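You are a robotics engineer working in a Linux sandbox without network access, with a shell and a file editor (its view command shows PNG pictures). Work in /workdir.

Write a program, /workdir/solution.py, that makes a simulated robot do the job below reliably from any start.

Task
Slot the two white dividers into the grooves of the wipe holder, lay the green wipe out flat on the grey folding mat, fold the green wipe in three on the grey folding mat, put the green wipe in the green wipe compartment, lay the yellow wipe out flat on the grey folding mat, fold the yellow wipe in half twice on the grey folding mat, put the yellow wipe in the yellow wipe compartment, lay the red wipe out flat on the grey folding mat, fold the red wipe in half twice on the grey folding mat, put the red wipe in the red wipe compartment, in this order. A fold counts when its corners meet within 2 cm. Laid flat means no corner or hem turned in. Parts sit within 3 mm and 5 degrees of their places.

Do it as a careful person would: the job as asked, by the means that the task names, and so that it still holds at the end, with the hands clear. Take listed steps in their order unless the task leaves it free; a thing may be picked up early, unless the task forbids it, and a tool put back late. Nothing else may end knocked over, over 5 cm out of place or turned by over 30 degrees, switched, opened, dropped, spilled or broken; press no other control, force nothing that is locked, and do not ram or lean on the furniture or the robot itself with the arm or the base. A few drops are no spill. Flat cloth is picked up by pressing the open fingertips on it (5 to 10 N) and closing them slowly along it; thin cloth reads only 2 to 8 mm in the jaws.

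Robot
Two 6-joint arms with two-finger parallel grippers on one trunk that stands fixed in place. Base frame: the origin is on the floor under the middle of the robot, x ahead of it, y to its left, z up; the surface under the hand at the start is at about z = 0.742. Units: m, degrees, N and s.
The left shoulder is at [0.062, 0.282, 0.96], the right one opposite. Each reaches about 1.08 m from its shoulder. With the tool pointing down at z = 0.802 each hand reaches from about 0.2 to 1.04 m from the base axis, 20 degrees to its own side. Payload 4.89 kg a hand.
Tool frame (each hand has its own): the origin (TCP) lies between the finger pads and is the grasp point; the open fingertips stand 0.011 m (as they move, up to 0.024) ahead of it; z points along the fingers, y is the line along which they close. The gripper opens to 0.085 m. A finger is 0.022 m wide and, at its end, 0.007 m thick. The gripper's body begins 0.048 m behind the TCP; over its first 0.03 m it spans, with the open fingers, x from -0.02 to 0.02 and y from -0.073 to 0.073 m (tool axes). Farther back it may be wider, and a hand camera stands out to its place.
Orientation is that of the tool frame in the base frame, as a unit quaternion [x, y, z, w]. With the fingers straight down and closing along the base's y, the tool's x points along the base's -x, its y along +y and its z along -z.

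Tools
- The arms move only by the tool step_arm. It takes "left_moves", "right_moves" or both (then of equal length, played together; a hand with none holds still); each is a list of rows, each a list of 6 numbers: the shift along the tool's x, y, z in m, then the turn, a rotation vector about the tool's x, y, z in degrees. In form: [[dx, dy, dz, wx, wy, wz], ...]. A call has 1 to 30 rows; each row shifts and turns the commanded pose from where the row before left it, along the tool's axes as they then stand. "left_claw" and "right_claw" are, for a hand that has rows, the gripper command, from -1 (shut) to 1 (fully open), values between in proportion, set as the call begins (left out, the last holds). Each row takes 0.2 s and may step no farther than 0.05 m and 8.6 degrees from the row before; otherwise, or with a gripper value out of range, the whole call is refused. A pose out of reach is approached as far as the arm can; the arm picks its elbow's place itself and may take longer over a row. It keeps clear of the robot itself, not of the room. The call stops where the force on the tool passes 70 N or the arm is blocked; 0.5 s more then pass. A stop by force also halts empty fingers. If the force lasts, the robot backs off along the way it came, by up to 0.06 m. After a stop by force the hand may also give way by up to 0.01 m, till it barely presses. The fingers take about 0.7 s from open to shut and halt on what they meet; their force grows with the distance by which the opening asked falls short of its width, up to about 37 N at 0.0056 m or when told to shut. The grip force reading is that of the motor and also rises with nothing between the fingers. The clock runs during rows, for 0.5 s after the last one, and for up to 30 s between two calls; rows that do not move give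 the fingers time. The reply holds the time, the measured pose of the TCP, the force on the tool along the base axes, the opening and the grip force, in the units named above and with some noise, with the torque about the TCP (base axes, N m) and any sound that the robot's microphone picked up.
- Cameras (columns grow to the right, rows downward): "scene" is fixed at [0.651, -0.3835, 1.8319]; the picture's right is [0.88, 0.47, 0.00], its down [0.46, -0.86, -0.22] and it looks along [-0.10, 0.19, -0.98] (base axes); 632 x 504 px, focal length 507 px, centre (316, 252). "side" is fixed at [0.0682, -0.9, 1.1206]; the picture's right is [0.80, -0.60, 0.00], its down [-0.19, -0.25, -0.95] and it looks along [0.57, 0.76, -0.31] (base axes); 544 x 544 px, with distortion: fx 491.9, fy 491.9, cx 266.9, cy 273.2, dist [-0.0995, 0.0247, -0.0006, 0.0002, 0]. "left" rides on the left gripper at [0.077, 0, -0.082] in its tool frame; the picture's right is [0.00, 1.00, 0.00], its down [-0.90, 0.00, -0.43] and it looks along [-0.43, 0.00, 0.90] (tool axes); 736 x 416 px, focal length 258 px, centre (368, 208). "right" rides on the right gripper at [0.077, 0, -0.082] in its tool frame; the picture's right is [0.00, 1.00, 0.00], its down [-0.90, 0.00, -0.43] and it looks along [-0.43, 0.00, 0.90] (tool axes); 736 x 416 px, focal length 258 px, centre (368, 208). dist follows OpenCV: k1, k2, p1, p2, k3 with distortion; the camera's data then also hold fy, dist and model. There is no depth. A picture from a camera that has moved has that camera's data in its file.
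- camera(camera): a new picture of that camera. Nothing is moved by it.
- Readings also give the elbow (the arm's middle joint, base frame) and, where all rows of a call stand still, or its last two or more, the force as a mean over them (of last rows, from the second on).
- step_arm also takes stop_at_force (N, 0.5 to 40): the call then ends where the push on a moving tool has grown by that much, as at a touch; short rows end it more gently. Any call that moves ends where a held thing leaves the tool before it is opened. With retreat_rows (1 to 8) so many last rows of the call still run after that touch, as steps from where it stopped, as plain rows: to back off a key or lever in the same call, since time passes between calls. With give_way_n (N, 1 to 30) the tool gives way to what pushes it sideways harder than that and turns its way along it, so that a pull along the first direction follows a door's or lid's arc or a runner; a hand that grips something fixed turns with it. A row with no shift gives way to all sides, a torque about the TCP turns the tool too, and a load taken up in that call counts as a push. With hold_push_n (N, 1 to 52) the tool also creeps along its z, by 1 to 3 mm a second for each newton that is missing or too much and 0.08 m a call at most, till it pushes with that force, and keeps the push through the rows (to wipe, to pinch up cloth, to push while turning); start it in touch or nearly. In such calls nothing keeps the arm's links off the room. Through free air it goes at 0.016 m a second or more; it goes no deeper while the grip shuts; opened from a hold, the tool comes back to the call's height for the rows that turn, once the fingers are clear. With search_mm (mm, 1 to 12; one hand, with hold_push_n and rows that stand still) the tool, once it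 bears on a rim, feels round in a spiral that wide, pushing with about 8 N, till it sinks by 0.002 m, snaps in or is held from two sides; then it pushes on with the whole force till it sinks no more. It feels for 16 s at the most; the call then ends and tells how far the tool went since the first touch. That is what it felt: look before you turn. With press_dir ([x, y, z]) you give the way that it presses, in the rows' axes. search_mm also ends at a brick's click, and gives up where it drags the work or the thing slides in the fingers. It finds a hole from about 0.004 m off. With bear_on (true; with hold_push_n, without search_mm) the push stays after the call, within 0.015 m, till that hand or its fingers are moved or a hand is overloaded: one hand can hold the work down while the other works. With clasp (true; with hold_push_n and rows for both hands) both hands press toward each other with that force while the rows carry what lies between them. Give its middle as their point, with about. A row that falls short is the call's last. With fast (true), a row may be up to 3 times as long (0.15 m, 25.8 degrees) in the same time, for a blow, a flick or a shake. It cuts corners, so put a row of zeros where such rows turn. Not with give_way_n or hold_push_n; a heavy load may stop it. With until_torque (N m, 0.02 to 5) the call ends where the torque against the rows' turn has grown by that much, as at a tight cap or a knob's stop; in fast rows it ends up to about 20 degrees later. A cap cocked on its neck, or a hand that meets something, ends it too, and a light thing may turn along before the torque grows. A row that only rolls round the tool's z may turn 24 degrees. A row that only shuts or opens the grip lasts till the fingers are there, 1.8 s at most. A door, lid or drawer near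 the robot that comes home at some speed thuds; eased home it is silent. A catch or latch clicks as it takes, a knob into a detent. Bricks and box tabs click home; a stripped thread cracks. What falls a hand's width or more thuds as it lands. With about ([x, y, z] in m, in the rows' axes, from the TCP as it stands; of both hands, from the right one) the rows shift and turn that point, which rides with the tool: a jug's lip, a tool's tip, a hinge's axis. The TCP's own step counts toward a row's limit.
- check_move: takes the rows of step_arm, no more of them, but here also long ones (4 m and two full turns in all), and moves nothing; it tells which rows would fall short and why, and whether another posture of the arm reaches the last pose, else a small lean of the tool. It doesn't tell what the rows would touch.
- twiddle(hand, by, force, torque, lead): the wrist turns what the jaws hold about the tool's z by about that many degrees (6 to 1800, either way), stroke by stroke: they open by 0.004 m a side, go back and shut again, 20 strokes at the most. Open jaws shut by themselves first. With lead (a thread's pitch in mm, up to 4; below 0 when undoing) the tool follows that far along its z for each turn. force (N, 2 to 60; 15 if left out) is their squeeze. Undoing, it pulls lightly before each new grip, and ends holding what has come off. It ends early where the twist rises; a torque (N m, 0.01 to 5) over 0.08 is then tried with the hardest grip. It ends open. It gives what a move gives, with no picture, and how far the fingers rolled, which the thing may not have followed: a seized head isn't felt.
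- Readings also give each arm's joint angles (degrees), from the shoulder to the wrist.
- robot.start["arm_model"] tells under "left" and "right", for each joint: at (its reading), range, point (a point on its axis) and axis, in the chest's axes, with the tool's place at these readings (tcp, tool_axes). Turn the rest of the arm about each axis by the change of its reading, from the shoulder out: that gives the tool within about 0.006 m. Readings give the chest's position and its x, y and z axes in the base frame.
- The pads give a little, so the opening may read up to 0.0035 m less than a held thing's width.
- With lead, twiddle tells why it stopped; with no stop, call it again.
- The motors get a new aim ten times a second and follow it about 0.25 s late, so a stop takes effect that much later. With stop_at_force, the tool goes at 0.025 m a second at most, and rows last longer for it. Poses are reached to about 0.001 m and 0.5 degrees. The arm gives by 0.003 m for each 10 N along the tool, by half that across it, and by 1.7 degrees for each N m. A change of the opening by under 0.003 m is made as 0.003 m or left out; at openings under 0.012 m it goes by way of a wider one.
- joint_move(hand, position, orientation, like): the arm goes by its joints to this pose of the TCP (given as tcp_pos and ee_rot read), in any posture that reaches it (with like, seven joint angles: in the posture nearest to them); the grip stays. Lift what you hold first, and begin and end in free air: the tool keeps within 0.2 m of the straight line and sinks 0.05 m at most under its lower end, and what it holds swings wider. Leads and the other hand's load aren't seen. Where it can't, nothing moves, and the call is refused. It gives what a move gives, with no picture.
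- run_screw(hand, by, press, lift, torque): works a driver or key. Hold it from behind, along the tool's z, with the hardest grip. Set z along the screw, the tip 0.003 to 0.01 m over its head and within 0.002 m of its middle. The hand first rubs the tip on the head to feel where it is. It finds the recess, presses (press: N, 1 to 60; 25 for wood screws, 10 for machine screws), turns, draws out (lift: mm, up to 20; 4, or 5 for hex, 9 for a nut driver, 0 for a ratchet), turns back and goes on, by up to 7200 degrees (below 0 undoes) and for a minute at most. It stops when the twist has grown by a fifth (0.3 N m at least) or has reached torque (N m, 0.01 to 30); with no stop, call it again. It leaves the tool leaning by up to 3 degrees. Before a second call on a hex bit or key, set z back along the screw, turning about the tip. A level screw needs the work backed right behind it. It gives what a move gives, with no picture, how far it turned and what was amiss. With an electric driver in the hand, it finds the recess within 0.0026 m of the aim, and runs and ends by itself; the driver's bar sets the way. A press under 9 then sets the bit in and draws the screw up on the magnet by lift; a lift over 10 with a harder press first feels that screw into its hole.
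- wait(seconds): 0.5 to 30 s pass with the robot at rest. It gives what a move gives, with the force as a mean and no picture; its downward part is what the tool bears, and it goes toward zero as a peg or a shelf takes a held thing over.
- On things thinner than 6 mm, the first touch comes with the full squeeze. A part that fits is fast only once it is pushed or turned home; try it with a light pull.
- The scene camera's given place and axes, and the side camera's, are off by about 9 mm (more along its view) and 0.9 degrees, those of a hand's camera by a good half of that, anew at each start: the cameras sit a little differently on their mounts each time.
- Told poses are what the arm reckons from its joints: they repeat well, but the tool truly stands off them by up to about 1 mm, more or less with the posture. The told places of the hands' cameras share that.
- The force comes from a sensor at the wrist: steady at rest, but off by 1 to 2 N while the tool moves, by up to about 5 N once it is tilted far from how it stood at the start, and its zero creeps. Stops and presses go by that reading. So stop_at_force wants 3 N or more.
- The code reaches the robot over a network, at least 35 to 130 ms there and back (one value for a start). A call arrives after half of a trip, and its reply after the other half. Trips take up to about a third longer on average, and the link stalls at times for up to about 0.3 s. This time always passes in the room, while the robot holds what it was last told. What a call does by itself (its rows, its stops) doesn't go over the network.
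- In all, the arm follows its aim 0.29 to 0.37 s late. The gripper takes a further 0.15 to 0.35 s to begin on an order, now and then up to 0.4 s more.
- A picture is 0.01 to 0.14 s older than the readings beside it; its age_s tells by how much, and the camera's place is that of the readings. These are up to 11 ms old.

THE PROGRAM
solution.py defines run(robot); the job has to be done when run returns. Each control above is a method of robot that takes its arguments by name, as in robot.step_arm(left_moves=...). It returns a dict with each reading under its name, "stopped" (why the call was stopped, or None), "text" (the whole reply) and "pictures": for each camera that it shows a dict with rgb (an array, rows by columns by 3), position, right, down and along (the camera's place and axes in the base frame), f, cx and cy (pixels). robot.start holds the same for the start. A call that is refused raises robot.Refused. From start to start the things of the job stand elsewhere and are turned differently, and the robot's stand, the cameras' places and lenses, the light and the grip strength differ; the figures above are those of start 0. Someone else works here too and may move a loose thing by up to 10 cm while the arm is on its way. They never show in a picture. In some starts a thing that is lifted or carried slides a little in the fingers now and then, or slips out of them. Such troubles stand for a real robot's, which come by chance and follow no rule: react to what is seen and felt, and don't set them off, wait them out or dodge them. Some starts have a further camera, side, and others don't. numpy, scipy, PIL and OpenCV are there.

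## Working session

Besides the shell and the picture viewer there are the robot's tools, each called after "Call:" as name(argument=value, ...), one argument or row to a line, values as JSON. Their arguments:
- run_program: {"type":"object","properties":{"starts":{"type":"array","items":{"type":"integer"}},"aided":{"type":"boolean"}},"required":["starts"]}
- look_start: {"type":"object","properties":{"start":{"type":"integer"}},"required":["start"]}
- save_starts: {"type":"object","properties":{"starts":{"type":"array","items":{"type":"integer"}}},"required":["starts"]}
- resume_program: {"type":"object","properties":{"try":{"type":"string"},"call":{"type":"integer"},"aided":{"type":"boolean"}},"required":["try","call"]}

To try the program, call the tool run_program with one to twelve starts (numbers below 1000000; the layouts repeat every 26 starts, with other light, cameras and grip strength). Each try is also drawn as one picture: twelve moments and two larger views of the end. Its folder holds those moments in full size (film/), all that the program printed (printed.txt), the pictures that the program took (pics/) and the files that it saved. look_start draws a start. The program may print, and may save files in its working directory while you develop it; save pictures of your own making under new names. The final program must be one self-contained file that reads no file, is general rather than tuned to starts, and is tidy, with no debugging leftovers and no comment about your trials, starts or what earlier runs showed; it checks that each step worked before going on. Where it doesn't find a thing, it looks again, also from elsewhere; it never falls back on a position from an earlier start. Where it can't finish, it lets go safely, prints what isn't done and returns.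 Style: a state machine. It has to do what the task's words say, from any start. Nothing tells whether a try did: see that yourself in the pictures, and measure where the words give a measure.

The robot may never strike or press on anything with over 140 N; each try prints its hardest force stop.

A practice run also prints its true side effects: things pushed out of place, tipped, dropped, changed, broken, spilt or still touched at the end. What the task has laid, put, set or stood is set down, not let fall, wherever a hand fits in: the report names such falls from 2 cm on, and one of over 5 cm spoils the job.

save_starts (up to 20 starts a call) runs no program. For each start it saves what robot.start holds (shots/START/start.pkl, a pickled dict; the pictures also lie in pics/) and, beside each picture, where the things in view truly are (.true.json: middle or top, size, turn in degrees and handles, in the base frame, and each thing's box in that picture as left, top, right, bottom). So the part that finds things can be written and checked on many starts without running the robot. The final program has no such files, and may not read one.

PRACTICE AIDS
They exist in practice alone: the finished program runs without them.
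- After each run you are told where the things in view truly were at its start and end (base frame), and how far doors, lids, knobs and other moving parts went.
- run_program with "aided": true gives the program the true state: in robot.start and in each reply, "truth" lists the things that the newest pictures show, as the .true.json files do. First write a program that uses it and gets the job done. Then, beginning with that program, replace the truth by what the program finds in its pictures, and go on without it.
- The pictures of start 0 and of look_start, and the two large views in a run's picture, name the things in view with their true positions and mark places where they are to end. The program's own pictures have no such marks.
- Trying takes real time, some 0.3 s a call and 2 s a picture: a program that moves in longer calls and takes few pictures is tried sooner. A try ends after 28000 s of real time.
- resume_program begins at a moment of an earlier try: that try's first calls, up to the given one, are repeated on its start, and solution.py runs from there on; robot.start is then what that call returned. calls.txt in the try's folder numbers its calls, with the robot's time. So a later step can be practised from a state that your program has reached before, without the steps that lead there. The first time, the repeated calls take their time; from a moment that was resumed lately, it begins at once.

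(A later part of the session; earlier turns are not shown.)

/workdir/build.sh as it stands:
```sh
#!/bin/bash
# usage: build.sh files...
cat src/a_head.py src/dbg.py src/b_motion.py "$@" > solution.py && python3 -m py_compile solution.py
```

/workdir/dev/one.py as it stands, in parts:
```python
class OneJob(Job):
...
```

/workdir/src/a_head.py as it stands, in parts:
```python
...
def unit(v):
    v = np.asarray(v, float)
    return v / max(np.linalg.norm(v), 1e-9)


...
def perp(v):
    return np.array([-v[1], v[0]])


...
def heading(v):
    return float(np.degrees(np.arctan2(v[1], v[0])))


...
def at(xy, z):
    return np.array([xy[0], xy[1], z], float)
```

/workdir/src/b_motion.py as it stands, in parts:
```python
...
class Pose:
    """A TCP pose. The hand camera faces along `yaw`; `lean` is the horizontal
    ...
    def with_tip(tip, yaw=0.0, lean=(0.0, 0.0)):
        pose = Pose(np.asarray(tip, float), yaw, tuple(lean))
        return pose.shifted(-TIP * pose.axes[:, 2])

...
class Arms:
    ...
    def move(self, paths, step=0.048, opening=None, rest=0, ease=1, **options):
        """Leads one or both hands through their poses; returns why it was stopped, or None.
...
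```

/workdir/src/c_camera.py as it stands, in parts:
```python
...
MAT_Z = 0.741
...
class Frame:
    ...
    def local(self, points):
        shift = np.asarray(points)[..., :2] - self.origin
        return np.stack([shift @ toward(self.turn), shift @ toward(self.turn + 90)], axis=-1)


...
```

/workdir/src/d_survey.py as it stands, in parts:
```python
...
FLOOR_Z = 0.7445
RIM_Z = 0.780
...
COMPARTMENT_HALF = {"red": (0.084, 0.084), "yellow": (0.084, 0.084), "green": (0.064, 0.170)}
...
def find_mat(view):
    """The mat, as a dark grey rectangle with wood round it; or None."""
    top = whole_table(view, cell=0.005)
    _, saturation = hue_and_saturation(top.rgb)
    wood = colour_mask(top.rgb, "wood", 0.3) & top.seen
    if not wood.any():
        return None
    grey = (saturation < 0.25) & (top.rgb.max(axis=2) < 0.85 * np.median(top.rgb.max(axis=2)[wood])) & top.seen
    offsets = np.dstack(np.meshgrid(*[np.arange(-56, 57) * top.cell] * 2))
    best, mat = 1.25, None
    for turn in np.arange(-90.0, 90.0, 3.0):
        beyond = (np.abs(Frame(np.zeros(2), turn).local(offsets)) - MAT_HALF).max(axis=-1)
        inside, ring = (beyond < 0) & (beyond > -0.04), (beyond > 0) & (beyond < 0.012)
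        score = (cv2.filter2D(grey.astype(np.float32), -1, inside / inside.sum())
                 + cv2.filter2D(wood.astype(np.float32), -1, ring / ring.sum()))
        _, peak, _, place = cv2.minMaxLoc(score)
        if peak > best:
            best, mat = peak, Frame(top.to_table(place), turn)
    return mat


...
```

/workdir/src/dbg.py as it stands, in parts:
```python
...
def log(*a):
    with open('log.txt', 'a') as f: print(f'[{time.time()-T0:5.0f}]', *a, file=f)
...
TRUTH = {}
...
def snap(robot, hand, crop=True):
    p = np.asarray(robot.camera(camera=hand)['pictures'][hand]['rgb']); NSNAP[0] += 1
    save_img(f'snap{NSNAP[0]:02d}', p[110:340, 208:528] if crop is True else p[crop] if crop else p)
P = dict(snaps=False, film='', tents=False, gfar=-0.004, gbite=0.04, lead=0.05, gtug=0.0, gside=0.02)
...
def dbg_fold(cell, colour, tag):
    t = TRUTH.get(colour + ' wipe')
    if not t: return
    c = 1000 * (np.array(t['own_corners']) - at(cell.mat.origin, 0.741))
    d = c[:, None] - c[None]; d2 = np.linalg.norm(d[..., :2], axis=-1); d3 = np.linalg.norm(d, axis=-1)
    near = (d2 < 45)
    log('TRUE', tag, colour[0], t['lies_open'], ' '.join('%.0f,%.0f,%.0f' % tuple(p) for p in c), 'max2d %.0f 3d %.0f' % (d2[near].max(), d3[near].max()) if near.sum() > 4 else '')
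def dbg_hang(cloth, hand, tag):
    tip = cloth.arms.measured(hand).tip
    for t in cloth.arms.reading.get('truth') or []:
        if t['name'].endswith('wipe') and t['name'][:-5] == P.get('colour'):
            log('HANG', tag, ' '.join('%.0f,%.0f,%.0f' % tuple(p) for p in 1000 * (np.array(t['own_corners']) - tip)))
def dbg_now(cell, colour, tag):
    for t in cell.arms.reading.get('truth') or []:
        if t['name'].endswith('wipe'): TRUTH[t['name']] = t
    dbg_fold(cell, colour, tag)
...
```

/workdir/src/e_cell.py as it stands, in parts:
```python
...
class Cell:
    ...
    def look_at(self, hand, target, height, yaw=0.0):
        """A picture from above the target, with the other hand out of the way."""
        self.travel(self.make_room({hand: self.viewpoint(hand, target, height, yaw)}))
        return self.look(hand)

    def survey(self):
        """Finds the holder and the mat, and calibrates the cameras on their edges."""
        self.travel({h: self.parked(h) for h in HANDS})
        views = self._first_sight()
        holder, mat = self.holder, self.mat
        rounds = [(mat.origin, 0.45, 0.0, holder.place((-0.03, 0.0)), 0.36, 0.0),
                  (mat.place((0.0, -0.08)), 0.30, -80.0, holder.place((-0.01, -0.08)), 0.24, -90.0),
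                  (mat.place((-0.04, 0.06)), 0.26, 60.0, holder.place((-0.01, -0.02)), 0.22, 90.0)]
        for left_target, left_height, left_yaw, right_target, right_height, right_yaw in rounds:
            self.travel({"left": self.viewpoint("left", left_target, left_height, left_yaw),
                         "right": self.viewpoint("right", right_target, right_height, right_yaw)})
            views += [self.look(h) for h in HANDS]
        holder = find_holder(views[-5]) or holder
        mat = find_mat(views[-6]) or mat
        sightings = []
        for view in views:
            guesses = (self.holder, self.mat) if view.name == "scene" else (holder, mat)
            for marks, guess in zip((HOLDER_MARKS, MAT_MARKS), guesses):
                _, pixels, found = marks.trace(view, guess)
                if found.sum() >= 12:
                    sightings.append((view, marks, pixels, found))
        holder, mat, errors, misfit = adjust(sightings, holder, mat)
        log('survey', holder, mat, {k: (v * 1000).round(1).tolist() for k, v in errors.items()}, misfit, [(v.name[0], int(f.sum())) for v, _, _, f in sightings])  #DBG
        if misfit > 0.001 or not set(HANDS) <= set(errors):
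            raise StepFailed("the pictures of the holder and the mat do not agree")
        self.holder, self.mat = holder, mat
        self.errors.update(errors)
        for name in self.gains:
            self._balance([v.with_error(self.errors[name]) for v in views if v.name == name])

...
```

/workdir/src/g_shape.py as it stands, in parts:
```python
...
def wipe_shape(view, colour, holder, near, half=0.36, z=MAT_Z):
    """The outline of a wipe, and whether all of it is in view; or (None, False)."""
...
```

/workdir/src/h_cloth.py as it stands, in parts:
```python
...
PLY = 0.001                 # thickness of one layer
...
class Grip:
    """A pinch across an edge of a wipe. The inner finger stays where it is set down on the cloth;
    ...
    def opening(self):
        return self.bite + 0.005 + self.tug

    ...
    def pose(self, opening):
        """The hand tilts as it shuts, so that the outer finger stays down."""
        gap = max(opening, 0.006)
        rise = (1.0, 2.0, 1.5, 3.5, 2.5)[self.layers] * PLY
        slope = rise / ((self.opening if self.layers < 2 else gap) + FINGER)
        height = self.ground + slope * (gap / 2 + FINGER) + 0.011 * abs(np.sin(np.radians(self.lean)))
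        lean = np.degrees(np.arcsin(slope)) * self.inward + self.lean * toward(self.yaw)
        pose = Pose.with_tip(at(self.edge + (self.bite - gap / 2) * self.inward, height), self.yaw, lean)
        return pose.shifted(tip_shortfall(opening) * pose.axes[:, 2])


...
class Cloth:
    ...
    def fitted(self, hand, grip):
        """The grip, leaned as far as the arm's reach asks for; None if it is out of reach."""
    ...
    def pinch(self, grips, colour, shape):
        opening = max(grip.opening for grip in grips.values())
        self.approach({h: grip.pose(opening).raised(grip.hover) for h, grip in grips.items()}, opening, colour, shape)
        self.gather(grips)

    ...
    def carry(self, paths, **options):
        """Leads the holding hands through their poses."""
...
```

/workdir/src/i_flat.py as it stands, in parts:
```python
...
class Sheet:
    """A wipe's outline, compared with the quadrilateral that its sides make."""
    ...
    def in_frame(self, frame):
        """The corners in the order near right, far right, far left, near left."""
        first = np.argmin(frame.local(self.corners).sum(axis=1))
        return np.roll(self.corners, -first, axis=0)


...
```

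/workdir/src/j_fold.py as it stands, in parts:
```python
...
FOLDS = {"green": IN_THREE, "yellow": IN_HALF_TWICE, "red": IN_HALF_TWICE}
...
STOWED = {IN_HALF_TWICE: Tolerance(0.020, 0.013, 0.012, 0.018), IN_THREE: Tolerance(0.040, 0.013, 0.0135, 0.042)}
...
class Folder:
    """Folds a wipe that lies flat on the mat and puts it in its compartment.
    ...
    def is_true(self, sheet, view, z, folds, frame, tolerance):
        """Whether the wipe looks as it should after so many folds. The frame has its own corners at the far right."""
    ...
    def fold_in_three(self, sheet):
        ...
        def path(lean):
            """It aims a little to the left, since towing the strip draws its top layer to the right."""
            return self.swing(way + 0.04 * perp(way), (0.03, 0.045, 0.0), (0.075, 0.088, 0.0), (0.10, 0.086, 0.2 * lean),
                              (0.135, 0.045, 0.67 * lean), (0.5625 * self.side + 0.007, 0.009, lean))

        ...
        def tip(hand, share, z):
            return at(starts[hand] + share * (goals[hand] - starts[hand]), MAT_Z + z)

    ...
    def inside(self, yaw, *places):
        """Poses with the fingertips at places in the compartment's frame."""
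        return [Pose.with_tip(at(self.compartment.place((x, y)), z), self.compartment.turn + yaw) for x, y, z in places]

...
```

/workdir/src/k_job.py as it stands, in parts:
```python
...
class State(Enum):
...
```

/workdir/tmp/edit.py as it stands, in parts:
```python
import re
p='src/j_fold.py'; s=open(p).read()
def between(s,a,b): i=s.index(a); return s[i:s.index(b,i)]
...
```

```bash
cd /workdir && cat src/g_shape.py src/i_flat.py; cat dev/sv.py dev/st.py dev/load.py
```

```text
# ---------------------------------------------------------------- the outline of a wipe

WIPE_SIDE = 0.277
FRINGE = 0.003              # an outline runs this far outside the hem
SATURATION = {"green": 0.2, "yellow": 0.36, "red": 0.3}     # the least that each wipe shows


@dataclass
class Corner:
    """A point of an outline where two straight stretches meet."""
    point: np.ndarray
    edges: tuple            # unit vectors along the two stretches, away from the point
    lengths: tuple          # how far each of them stays straight
    angle: float
    blunt: float            # how far the outline stays behind the point


def line_through(points):
    middle = points.mean(axis=0)
    along = np.linalg.svd(points - middle, full_matrices=False)[2][0]
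    return middle, along * np.sign(along @ (points[-1] - points[0]))


def meeting(first, second):
    (p, u), (q, v) = first, second
    return p + u * cross(q - p, v) / cross(u, v)


class Shape:
    """The outline of a wipe on the table, anticlockwise, with a point every millimetre."""

    def __init__(self, outline):
        outline = ndimage.gaussian_filter1d(np.asarray(outline, float), 1.5, axis=0, mode="wrap")
        if cv2.contourArea(outline.astype(np.float32), oriented=True) < 0:
            outline = outline[::-1]
        loop = np.vstack([outline, outline[:1]])
        run = np.r_[0.0, np.cumsum(np.linalg.norm(np.diff(loop, axis=0), axis=1))]
        steps = np.arange(0.0, run[-1], 0.001)
        self.points = np.c_[np.interp(steps, run, loop[:, 0]), np.interp(steps, run, loop[:, 1])]
        self._millimetres = (1000 * self.points).astype(np.float32)
        moments = cv2.moments(self._millimetres)
        self.area = moments["m00"] * 1e-6
        self.middle = np.array([moments["m10"], moments["m01"]]) / moments["m00"] / 1000

    def depth(self, point):
        """How far the point is inside the outline; below zero it is outside."""
        return cv2.pointPolygonTest(self._millimetres, tuple(1000.0 * np.asarray(point[:2])), True) / 1000

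    def stretch(self, index, first, last):
        """The points from `first` to `last` millimetres on from a point; negative counts backward."""
        way = 1 if last >= first else -1
        return self.points[(index + np.arange(first, last + way, way)) % len(self.points)]

    def inward(self, index, span=12):
        ends = self.stretch(index, -span, span)
        return perp(unit(ends[-1] - ends[0]))

    def corners(self):
        before = self.points - np.roll(self.points, 20, axis=0)
        after = np.roll(self.points, -20, axis=0) - self.points
        bend = np.degrees(np.arctan2(cross(before.T, after.T), (before * after).sum(axis=1)))
        peaks = np.flatnonzero((bend > 35) & (bend == ndimage.maximum_filter1d(bend, 41, mode="wrap")))
        corners = []
        for index in peaks:
            lines = [line_through(self.stretch(index, 10 * way, 50 * way)) for way in (1, -1)]
            angle = np.degrees(np.arccos(np.clip(lines[0][1] @ lines[1][1], -1, 1)))
            if 25 < angle < 140:
                point = meeting(*lines)
                reaches = [self._straight(index, way, point) for way in (1, -1)]
                corners.append(Corner(point, tuple(line[1] for line in lines), tuple(reaches), angle, -self.depth(point)))
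        return corners

    def frame_corners(self):
        """The corners, anticlockwise, of the quadrilateral that the middle parts of four sides make."""
        corners = cv2.boxPoints(cv2.minAreaRect(self._millimetres)) / 1000.0
        if cross(corners[1] - corners[0], corners[2] - corners[1]) < 0:
            corners = corners[::-1]
        for band in (0.03, 0.012):
            lines = []
            for a, b in zip(corners, np.roll(corners, -1, axis=0)):
                along, aside = (self.points - a) @ unit(b - a) / dist(a, b), cross(unit(b - a), (self.points - a).T)
                chosen = np.flatnonzero((np.abs(along - 0.5) < 0.36) & (np.abs(aside) < band))
                lines.append(line_through(self.points[chosen]) if len(chosen) > 20 else (a, unit(b - a)))
            corners = np.array([meeting(lines[k - 1], lines[k]) for k in range(4)])
        return corners

    def _straight(self, index, way, start):
        length = 0.0
        for last in range(30, 300, 5):
            points = self.stretch(index, 8 * way, last * way)
            sway = cross(unit(points[-1] - start), (points - start).T)
            if np.abs(sway).max() > 0.004 + 0.02 * last / 1000:
                break
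            length = dist(points[-1], start)
        return length


def wipe_mask(top, colour):
    smooth = cv2.GaussianBlur(top.rgb, (0, 0), 0.001 / top.cell)
    return colour_mask(smooth, colour, SATURATION[colour]) & top.seen


def wipe_shape(view, colour, holder, near, half=0.36, z=MAT_Z):
    """The outline of a wipe, and whether all of it is in view; or (None, False)."""
    top = TopView(view, near, half, z, cell=CELL if half < 0.4 else 2 * CELL)
    speck = 0.0021 / top.cell
    rays = np.c_[holder.place(WALL_LABEL[:, :2]), WALL_LABEL[:, 2]] - view.position
    wall_label = filled(top.to_pixels(view.position + rays * (z - view.position[2]) / rays[:, 2:]), top.seen.shape)
    mask = wipe_mask(top, colour) & ~(grown(wall_label, speck) & (colour == "green"))
    mask = opened(closed(opened(mask, speck), 2 * speck), speck)
    label = top.covered_by(Frame(holder.place(LABELS[colour]), holder.turn), np.add(LABEL_HALF, 0.012))
    for outline in outlines(mask)[:3]:
        if (filled(outline, mask.shape) & ~label).sum() * top.cell ** 2 > 0.003:
            border = grown(~np.pad(top.seen, 1), 3)[1:-1, 1:-1]
            cut = border[outline[:, 1].astype(int), outline[:, 0].astype(int)].mean()
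            return Shape(top.to_table(outline)), cut < 0.01
    return None, False


def has_moved(view, colour, shape):
    """Whether a close picture shows bare ground where the wipe was."""
    top = TopView(view, shape.middle, 0.25, cell=0.003)
    inside = ~grown(~filled(top.to_pixels(shape.points), top.seen.shape), 5) & ~grown(~top.seen, 6)
    inside &= np.linalg.norm(top.grid[..., :2] - view.position[:2], axis=-1) < 0.16
    bare = inside & ~wipe_mask(top, colour)
    log('moved?', int(inside.sum()), int(bare.sum()))  #DBG
    return bare.sum() > max(60, 0.15 * inside.sum())


# ---------------------------------------------------------------- laying a wipe out flat

KEEP_OUT_MIDDLE, KEEP_OUT_HALF = (0.035, 0.0), (0.215, 0.176)       # the holder with the dividers' rack
MOST_MISSING = 0.0135       # a corner of the outline that is blunter than this is turned in


class Sheet:
    """A wipe's outline, compared with the quadrilateral that its sides make."""

    def __init__(self, shape):
        self.shape, self.corners = shape, shape.frame_corners()
        following = np.roll(self.corners, -1, axis=0)
        self.sides = np.linalg.norm(following - self.corners, axis=1)
        self.middle = self.corners.mean(axis=0)
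        self.missing = np.array([-shape.depth(c) for c in self.corners])
        self.dents = np.array([max(-shape.depth(a + t * (b - a)) for t in np.linspace(0.15, 0.85, 15))
                               for a, b in zip(self.corners, following)])
        diagonals = np.linalg.norm(self.corners[:2] - self.corners[2:], axis=1)
        self.skew = abs(diagonals[0] - diagonals[1])

    def is_open(self):
        return self.sides.min() > 0.85 * WIPE_SIDE and np.ptp(self.sides) < 0.025 and self.dents.max() < 0.015

    def is_flat(self):
        return (self.is_open() and np.ptp(self.sides) < 0.014 and self.skew < 0.02
                and self.dents.max() < 0.007 and self.missing.max() < MOST_MISSING)

    def is_square_to(self, frame):
        return abs(wrap(heading(self.corners[1] - self.corners[0]) - frame.turn, 90)) < 12

    def size_in(self, frame):
        """The lengths of the right and the left side, and those of the near and the far side."""
        near_right, far_right, far_left, near_left = self.in_frame(frame)
        return np.array([(dist(near_right, far_right), dist(near_left, far_left)),
                         (dist(near_right, near_left), dist(far_right, far_left))])

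    def in_frame(self, frame):
        """The corners in the order near right, far right, far left, near left."""
        first = np.argmin(frame.local(self.corners).sum(axis=1))
        return np.roll(self.corners, -first, axis=0)


def squareness(corner):
    """From 0 to 1: how much a corner of the outline looks like one of the wipe's own."""
    angle = np.exp(-0.5 * ((corner.angle - 90) / 9) ** 2)
    sharp = np.exp(-0.5 * (max(0.0, corner.blunt - 0.004) / 0.005) ** 2)
    return float(angle * sharp * np.interp(min(corner.lengths), (0.0, 0.05), (0.3, 1.0)))


@dataclass(frozen=True)
class Hold:
    """A place on the outline where a hand may pinch; `along` is the way of the edge there."""
    point: np.ndarray
    inward: np.ndarray
    along: np.ndarray


def edge_hold(shape, index):
    return Hold(shape.points[index], shape.inward(index), perp(shape.inward(index)))


def corner_hold(corner, side, distance=0.018):
    along = corner.edges[side]
    return Hold(corner.point + distance * along, perp(along) * (1, -1)[side], along)


def pair_grips(left, right, mat):
    """Grips for the two hands, and their worth: best abreast, and so that spreading turns the wipe over."""
    across = left.point - right.point
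    line, lean = wrap(heading(across) - mat.turn - 90), spreading_lean(np.linalg.norm(across))
    turned_over = sum(np.sign(cross(hold.inward, across)) for hold in (left, right))
    grips = {}
    for h, hold in (("left", left), ("right", right)):
        facing = mat.turn + line - 90 * SIDE[h]
        grips[h] = Grip(hold.point, hold.inward, facing + wrap(heading(hold.along) - facing, 180), lean=lean)
    return np.interp(abs(line), (55, 95, 112, 115), (1.0, 0.6, 0.5, 0.0)) * (0.8 + 0.1 * turned_over), grips


def spreading_choices(shape):
    """Pairs of holds by which the wipe may be spread, each with a score."""
    corners = [c for c in shape.corners() if squareness(c) > 0.15]
    for k, a in enumerate(corners):
        for b in corners[:k]:
            way, apart = unit(b.point - a.point), dist(a.point, b.point)
            if apart < WIPE_SIDE + 0.025:
                sides = [int(np.argmax([edge @ w for edge in c.edges])) for c, w in ((a, way), (b, -way))]
                facing = min(a.edges[sides[0]] @ way, -b.edges[sides[1]] @ way)
                score = squareness(a) * squareness(b) * np.interp(facing, (-0.3, 0.9), (0.4, 1.0))
                if apart > WIPE_SIDE - 0.012 and min(a.lengths[sides[0]], b.lengths[sides[1]]) > 0.7 * apart:
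                    score *= 2.5        # a whole hem
                yield score * (1.0 if sides[0] != sides[1] else 0.7), corner_hold(a, sides[0]), corner_hold(b, sides[1])
        for side, length in enumerate(a.lengths):
            length = min(length, WIPE_SIDE)
            yield (0.45 * squareness(a) * length / WIPE_SIDE, corner_hold(a, side),
                   corner_hold(a, side, length - 0.025))
        for index in range(0, len(shape.points), 15):
            hold = edge_hold(shape, index)
            way, apart = unit(hold.point - a.point), dist(hold.point, a.point)
            side = int(np.argmax([edge @ way for edge in a.edges]))
            if apart < WIPE_SIDE and abs(hold.along @ way) > 0.5 and shape.depth(hold.point + BITE * hold.inward) > 0.008:
                yield 0.1 * squareness(a) * apart / WIPE_SIDE, corner_hold(a, side), hold


def hanging_choices(shape):
    """Holds by which one hand may take up the wipe: score, hold and the layers to reckon with."""
    for corner in shape.corners():
        if corner.angle > 60 and corner.blunt < 0.012:
            for side, length in enumerate(corner.lengths):
                yield (0.4 + squareness(corner)) * np.interp(length, (0.0, 0.1), (0.7, 1.0)), corner_hold(corner, side, 0.03), 2
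    for index in range(0, len(shape.points), 20):
        hold = edge_hold(shape, index)
        outlying = dist(hold.point, shape.middle) / WIPE_SIDE
        if shape.depth(hold.point + BITE * hold.inward) > 0.008:
            yield 0.4 * outlying, hold, 2
        for depth in (0.04, 0.07):
            middle = hold.point + depth * hold.inward
            if shape.depth(middle) > 0.025:
                for way in (hold.inward, hold.along):
                    yield 0.1 * outlying / (1 + 20 * depth), Hold(middle - BITE / 2 * way, way, perp(way)), 0


class Flattener:
    """Lays a crumpled wipe out on the mat, by hanging it from one hand or spreading it between two."""

    def __init__(self, cell, cloth, colour):
        self.cell, self.cloth, self.colour = cell, cloth, colour
        self.chance = np.random.default_rng(0)
        self.missed = []        # where pinches failed since the wipe was last lifted
        self.areas = []         # of the outlines from which it was spread
        self.top_corner = None  # of a folded wipe: the way from its middle to where the top layer has a free corner

    def is_stuck(self, shape):
        """Spreading does not open a wipe whose layers come up together."""
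        no_gain = len(self.areas) >= 3 and max(*self.areas[-2:], shape.area) < 1.1 * self.areas[-3]
        return no_gain or self.top_corner is not None

    def placed(self, hand, grip):
        """The grip, set on the ground under it; None where the hand does not fit or reach."""
        holder, middle = self.cell.holder, grip.edge + 0.4 * BITE * grip.inward
        across = Frame(middle, heading(grip.inward))
        hand_corners = holder.local(across.place(rectangle((0.0, 0.0), (0.052, 0.024))))
        if self.cell.mat.local(across.place(rectangle((0.0, 0.0), (0.027, 0.011))))[:, 0].min() < -MAT_HALF[0] - 0.018:
            return None
        if (np.abs(hand_corners - KEEP_OUT_MIDDLE) - KEEP_OUT_HALF).max(axis=1).min() > 0.0:
            return self.cloth.fitted(hand, grip)
        for colour, half in COMPARTMENT_HALF.items():
            if np.all(np.abs(hand_corners - LABELS[colour]) < half):
                return self.cloth.fitted(hand, replace(grip, ground=FLOOR_Z))
        return None

    def best(self, choices):
        """The best choice of grips that the hands can make; chance keeps it from going round in circles."""
        def worth(choice):
            score, grips = choice
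            misses = sum(dist(grip.edge, place) < 0.025 for grip in grips.values() for place in self.missed)
            return score * self.chance.uniform(0.85, 1.15) * 0.4 ** misses

        for score, grips in sorted(choices, key=worth, reverse=True):
            grips = {h: self.placed(h, grip) for h, grip in grips.items()}
            if all(grips.values()) and not self.cell.arms.would_meet({h: g.pose(g.opening) for h, g in grips.items()}):
                log('CHOICE', round(score, 2), [(h[0], self.cell.mat.local(g.edge).round(3), round(g.yaw), g.layers) for h, g in grips.items()])  #DBG
                return grips
        return None

    def take(self, grips, shape):
        self.missed += [grip.edge for grip in grips.values()]
        self.cloth.pinch(grips, self.colour, shape)
        self.missed = []

    def spreading_grips(self, shape):
        mat, choices = self.cell.mat, []
        for score, first, second in spreading_choices(shape):
            for worth, grips in (pair_grips(first, second, mat), pair_grips(second, first, mat)):
                if worth > 0 and dist(first.point, second.point) > 0.11:
                    choices.append((score * worth, grips))
        return self.best(choices)

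    def spread(self, shape, grips):
        self.take(grips, shape)
        self.areas.append(shape.area)
        self.cloth.spread()

    def draw_out(self, shape):
        choices, top_layer_only = [], self.is_stuck(shape)
        for score, hold, layers in hanging_choices(shape):
            if self.top_corner is not None:
                score *= np.exp(40 * (hold.point - shape.middle) @ self.top_corner) * (0.1 if layers else 1.0)
            for hand in HANDS:
                azimuth = heading(hold.point - self.cell.arms.shoulder[hand][:2])
                grip = Grip(hold.point, hold.inward, azimuth + wrap(heading(hold.along) - azimuth, 180), layers)
                weight = 1.0 if SIDE[hand] * (self.cell.mat.local(hold.point)[1] + 0.1) > 0 else 0.3
                choices.append((score * weight * (0.01 if top_layer_only and layers else 1.0), {hand: grip}))
        grips = self.best(choices)
        if grips is None:
            raise StepFailed("no hand can get at the wipe")
        self.take(grips, shape)
        self.areas, self.top_corner = [], None
        self.cloth.draw_out(*grips)

    def stroke_corners(self, sheet):
        for corner, missing in zip(sheet.corners, sheet.missing):
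            if missing > 0.010:
                way = unit(corner - sheet.middle)
                hand = "left" if self.cell.mat.local(corner)[1] > 0 else "right"
                self.cloth.stroke(hand, corner - (2 * missing + 0.035) * way, corner + 0.008 * way)
"""all verdicts with truth"""
import sys,re,numpy as np
run=sys.argv[1]
for k in sys.argv[2:]:
    last=None; size=''
    for l in open(f'runs/{run}_start{k}/log.txt'):
        m=re.search(r' look (\d+) ',l)
        if m: n=m.group(1)
        m=re.search(r'TRUE (look1|look2|STOWED) (.) \S+ (.*)',l)
        if m:
            c=np.array([[float(v) for v in p.split(',')] for p in m.group(3).split()[:4]]); tag,col=m.group(1),m.group(2)
            if col=='g':
                c=c[np.argsort(-c[:,1])]; t,h=c[:2],c[2:]
                ax=t.mean(0)[:2]-h.mean(0)[:2]; ax/=np.linalg.norm(ax); px=np.array([ax[1],-ax[0]]); s=''
                for e in (t,h):
                    e=e[np.argsort(e[:,:2]@px)]; d=e[1,:2]-e[0,:2]; s+=' %3.0f,%+3.0f'%(d@px,d@ax)
            elif tag=='look1':
                c=c[np.argsort(c[:,0])]; s=' %3.0f %3.0f'%(np.linalg.norm(c[0,:2]-c[1,:2]),np.linalg.norm(c[2,:2]-c[3,:2]))
            else:
                d=np.linalg.norm(c[:,None,:2]-c[None,:,:2],axis=-1); s=' %3.0f (3d %2.0f)'%(d.max(),np.linalg.norm(c[:,None]-c[None],axis=-1).max())
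            last=f'{k} #{n:3} {col} {tag:6}{s:18}'; size=''
        if 'SIZE' in l: size=l[l.index('SIZE')+8:].strip().replace('.0','').replace('.','')
        if 'BEYOND' in l and last: last+=' B'+l.split('BEYOND')[1].split()[0]
        m=re.search(r'VERDICT (\w+)',l)
        if m and last: print(last,'ok ' if m.group(1)=='True' else 'NO ',size); last=None
"""compact state story: python3 dev/st.py RUN starts..."""
import sys,re
AB={'INSPECT_WIPE':'','DRAW_OUT':'D','SPREAD':'S','STROKE':'k','FOLD':'F','CHECK_FOLD':'c','TAKE_CORNER':'t','FOLD_AGAIN':'F2','STOW':'ST','CHECK_STOWED':'cs','SURVEY':'','TAKE_DIVIDER':'div','SLOT_DIVIDER':'','CHECK_SLOT':''}
for k in sys.argv[2:]:
    out=[]; col=None
    for l in open(f'runs/{sys.argv[1]}_start{k}/log.txt'):
        m=re.search(r"STATE (\w+) \[(?:'(.).*')?\] (\d+)",l)
        if m:
            if m.group(2)!=col and m.group(1)=='INSPECT_WIPE': col=m.group(2); out.append(f'|{col}@{m.group(3)}')
            if AB[m.group(1)]: out.append(AB[m.group(1)]+(f'@{m.group(3)}' if m.group(1)=='FOLD' else ''))
        m=re.search(r'FAILED (.*)',l)
        if m: out.append('!'+''.join(w[:4] for w in m.group(1).split()[1:4]))
        if 'LATE' in l: out.append('LATE')
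        m=re.search(r'END (.*)',l)
        if m: out.append('END '+m.group(1))
    print(k,' '.join(out))
import sys,pickle,glob,json,os
sys.path.insert(0,'/workdir/dev')
from mont import montage
for f in ['a_head','dbg']+[os.path.basename(p)[:-3] for p in sorted(glob.glob('/workdir/src/[b-z]_*.py'))]:
    exec(compile(open(f'/workdir/src/{f}.py').read(),f,'exec'))
def log(*a): print(*a)
def start_truth(i):
    T={}
    for c in ('scene','left','right'):
        for t in json.load(open(f'/workdir/shots/{i}/pics/000_{c}.true.json'))['things']: T.setdefault(t['name'],t)
    return T
```

```bash
cd /workdir && python3 - <<'E'
import glob,re,numpy as np,ast
rows=[]
for f in glob.glob('runs/1[0-3]?_start*/log.txt'):
    for l in open(f):
        if '] survey' in l:
            d=ast.literal_eval(l[l.index('{'):l.index('}')+1]); m=float(l[l.index('}')+1:].split()[0])
            t=[float(x) for x in re.findall(r'turn=(?:np.float64\()?([-\d.e]+)',l)]
            rows.append((f,m,np.abs(d.get('scene',[0]*7)),np.maximum(np.abs(d['left']),np.abs(d['right'])),t))
            break
M=np.array([r[1] for r in rows]); print(len(M),np.sort(M)[-8:])
ok=[r for r in rows if r[1]<0.0009]
print(np.max([r[2] for r in ok],axis=0),np.max([r[3] for r in ok],axis=0))
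T=np.array([r[4] for r in ok]); print(T.min(0),T.max(0),np.abs(T[:,0]-T[:,1]).max())
print([r for r in rows if r[1]>=0.0009])
# quick first folds
for f in sorted(glob.glob('runs/1[12]?_start*/log.txt')):
    for l in open(f):
        m=re.search(r"STATE FOLD \['(\w+)'\] (\d+)",l)
        if m:
            if m.group(1)!='green' and int(m.group(2))<110: print(f[5:-8],m.group(1)[0],m.group(2),end=' | ')
            break
E
```

```text
144 [0.00034144 0.00034962 0.00035545 0.00035554 0.00036458 0.00039532
 0.00040235 0.00097205]
[20.6 15.9 32.2 22.  20.4 22.2 17.8] [ 7.7 10.8 16.1 14.3 16.  11.5 25.1]
[-0.47094662 -0.4069355 ] [0.23539575 0.26797394] 0.13166212917031722
[('runs/132_start233/log.txt', 0.0009720466252308574, array([42.4, 20.4,  4.9,  9.8,  3.5,  7.3, 12.2]), array([21.7,  1.3,  6.6, 14.1, 47.2, 16.3,  7.5]), [0.8330662488870889, -54.29689989208233])]
110_start22 r 104 | 118_start23 r 71 | 118_start24 r 78 | 118_start27 r 78 | 118_start35 r 98 | 118_start40 r 102 | 118_start49 r 98 | 118_start5 r 99 | 118_start8 r 104 | 119_start22 r 104 | 120_start1 r 84 | 120_start15 r 104 | 120_start23 r 95 | 120_start49 r 74 | 120_start5 r 99 | 123_start10 y 99 | 123_start12 y 102 | 123_start13 y 107 | 123_start20 y 100 | 123_start4 y 102 | 123_start7 y 104 | 124_start10 y 75 | 124_start11 y 108 | 124_start20 y 105 | 124_start23 r 96 | 124_start49 r 98 | 124_start7 y 106 | 125_start0 r 98 | 125_start19 y 106 | 125_start21 y 77 | 125_start24 r 108 | 
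```

```bash
cd /workdir && cp -r src old/src_v16 && python3 - <<'E'
import re
def sub(f,a,b):
    s=open(f).read(); assert a in s,(f,a); open(f,'w').write(s.replace(a,b))
sub('src/d_survey.py','np.arange(-90.0, 90.0, 3.0)','np.arange(-45.0, 45.0, 3.0)')
sub('src/e_cell.py','misfit > 0.001 or','misfit > 0.0007 or')
sub('src/j_fold.py','way + 0.04 * perp(way)','way + 0.025 * perp(way)')
sub('src/h_cloth.py',"        rise = (1.0, 2.0, 1.5, 3.5, 2.5)[self.layers] * PLY\n","        rise = (1.0, 2.0, 1.5, 3.5, 2.5)[self.layers] * PLY\n        if self.layers == 4: rise = P.get('rise', 2.5) * PLY  #DBG\n")
E
cat > dev/e50.py <<'E'

def _sq(self, sheet, frame=None, ground=MAT_Z):
    arms, bite, inset = self.arms, P['bite'], P['inset']
    near_right, far_right, far_left, near_left = sheet.in_frame(frame or self.cell.mat)
    along = unit(far_left - far_right)
    inward = perp(along)
    grip = Grip(far_right + inset * along, inward, heading(along), 4, bite=bite, ground=ground)
    self.cloth.pinch({"right": self.cloth.fitted("right", grip) or grip}, self.colour, sheet.shape)
    dbg_now(self.cell, self.colour, 'pinched')
    if P['snaps']: snap(self.cell.robot, 'right')
    here, y = arms.aim["right"], inset - 0.07
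    def places(*places):
        return self.inside(90.0, *[(x, y, z) for x, z in places])
    lifted = [Pose.with_tip(at(here.tip[:2] + 0.02 * inward, MAT_Z + 0.06), here.yaw, 0.4 * np.asarray(here.lean)),
              Pose.with_tip(at(here.tip[:2] + 0.06 * inward, RIM_Z + 0.15), here.yaw)]
    self.cloth.carry({"right": lifted + places((-0.13, RIM_Z + 0.15))}, step=0.035, ease=3)
    dbg_hang(self.cloth, 'right', 'high %.4f' % self.arms.opening('right'))
    if P['snaps']: snap(self.cell.robot, 'right', None)
    end = 0.066 - bite
    self.cloth.carry({"right": places((-0.13, RIM_Z + 0.08), (-0.06, RIM_Z + 0.07), (end - 0.023, RIM_Z + 0.03), (end, FLOOR_Z + 0.008))}, step=0.022, ease=2)
    dbg_now(self.cell, self.colour, 'laid')
    arms.grip(["right"], 0.07)
    arms.move({"right": places((end + 0.01, FLOOR_Z + 0.03), (end + 0.01, FLOOR_Z + 0.08))}, step=0.014)
Folder.stow_square = _sq
def _seen(self):
    place, z = self.compartment, FLOOR_Z + 0.005
    view = self.cell.look_at("right", place.origin, 0.28)
    dbg_fold(self.cell, self.colour, 'STOWED')
    shape, whole = wipe_shape(view, self.colour, self.cell.holder, place.origin, 0.25, z)
    beyond = (np.abs(place.local(shape.points)) - COMPARTMENT_HALF[self.colour]).max()
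    log('BEYOND', round(1000 * beyond), (1000 * place.local(shape.middle)).round())
    sheet = Sheet(shape)
    self.is_true(sheet, view, z, -1, place, STOWED[FOLDS[self.colour]])
    return sheet
def _cs(self):
    for n in range(5):
        sheet = _seen(self.folder)
        c = np.array(TRUTH[self.folder.colour + ' wipe']['own_corners'])[:, :2]
        if n == 4 or self.cell.arms.reading['t'] > P['until'] + 40 or np.linalg.norm(c[:, None] - c[None], axis=-1).max() > 0.03: break
        try: _sq(self.folder, sheet, self.folder.compartment, FLOOR_Z)
        except StepFailed as e:
            log('FAILED', e); break
    return State.DONE
OneJob.check_stowed = _cs
E
cat > dev/plan.py <<'E'

_S = [(23,'red'),(24,'red'),(27,'red'),(35,'red'),(49,'red'),(5,'red'),(10,'yellow'),(21,'yellow'),(20,'yellow'),(7,'yellow'),(11,'yellow'),(4,'yellow')]
PLAN = {k: ([c], dict(until=230, snaps=True, lenient=True, tries=2, bite=0.055, rise=(3.5, 4.5)[i // 3 % 2], inset=(0.032, 0.05, 0.07)[i % 3])) for i, (k, c) in enumerate(_S)}
E
./build.sh src/[c-k]_*.py dev/plan.py dev/one.py dev/e50.py
```

```text
(no output)
```

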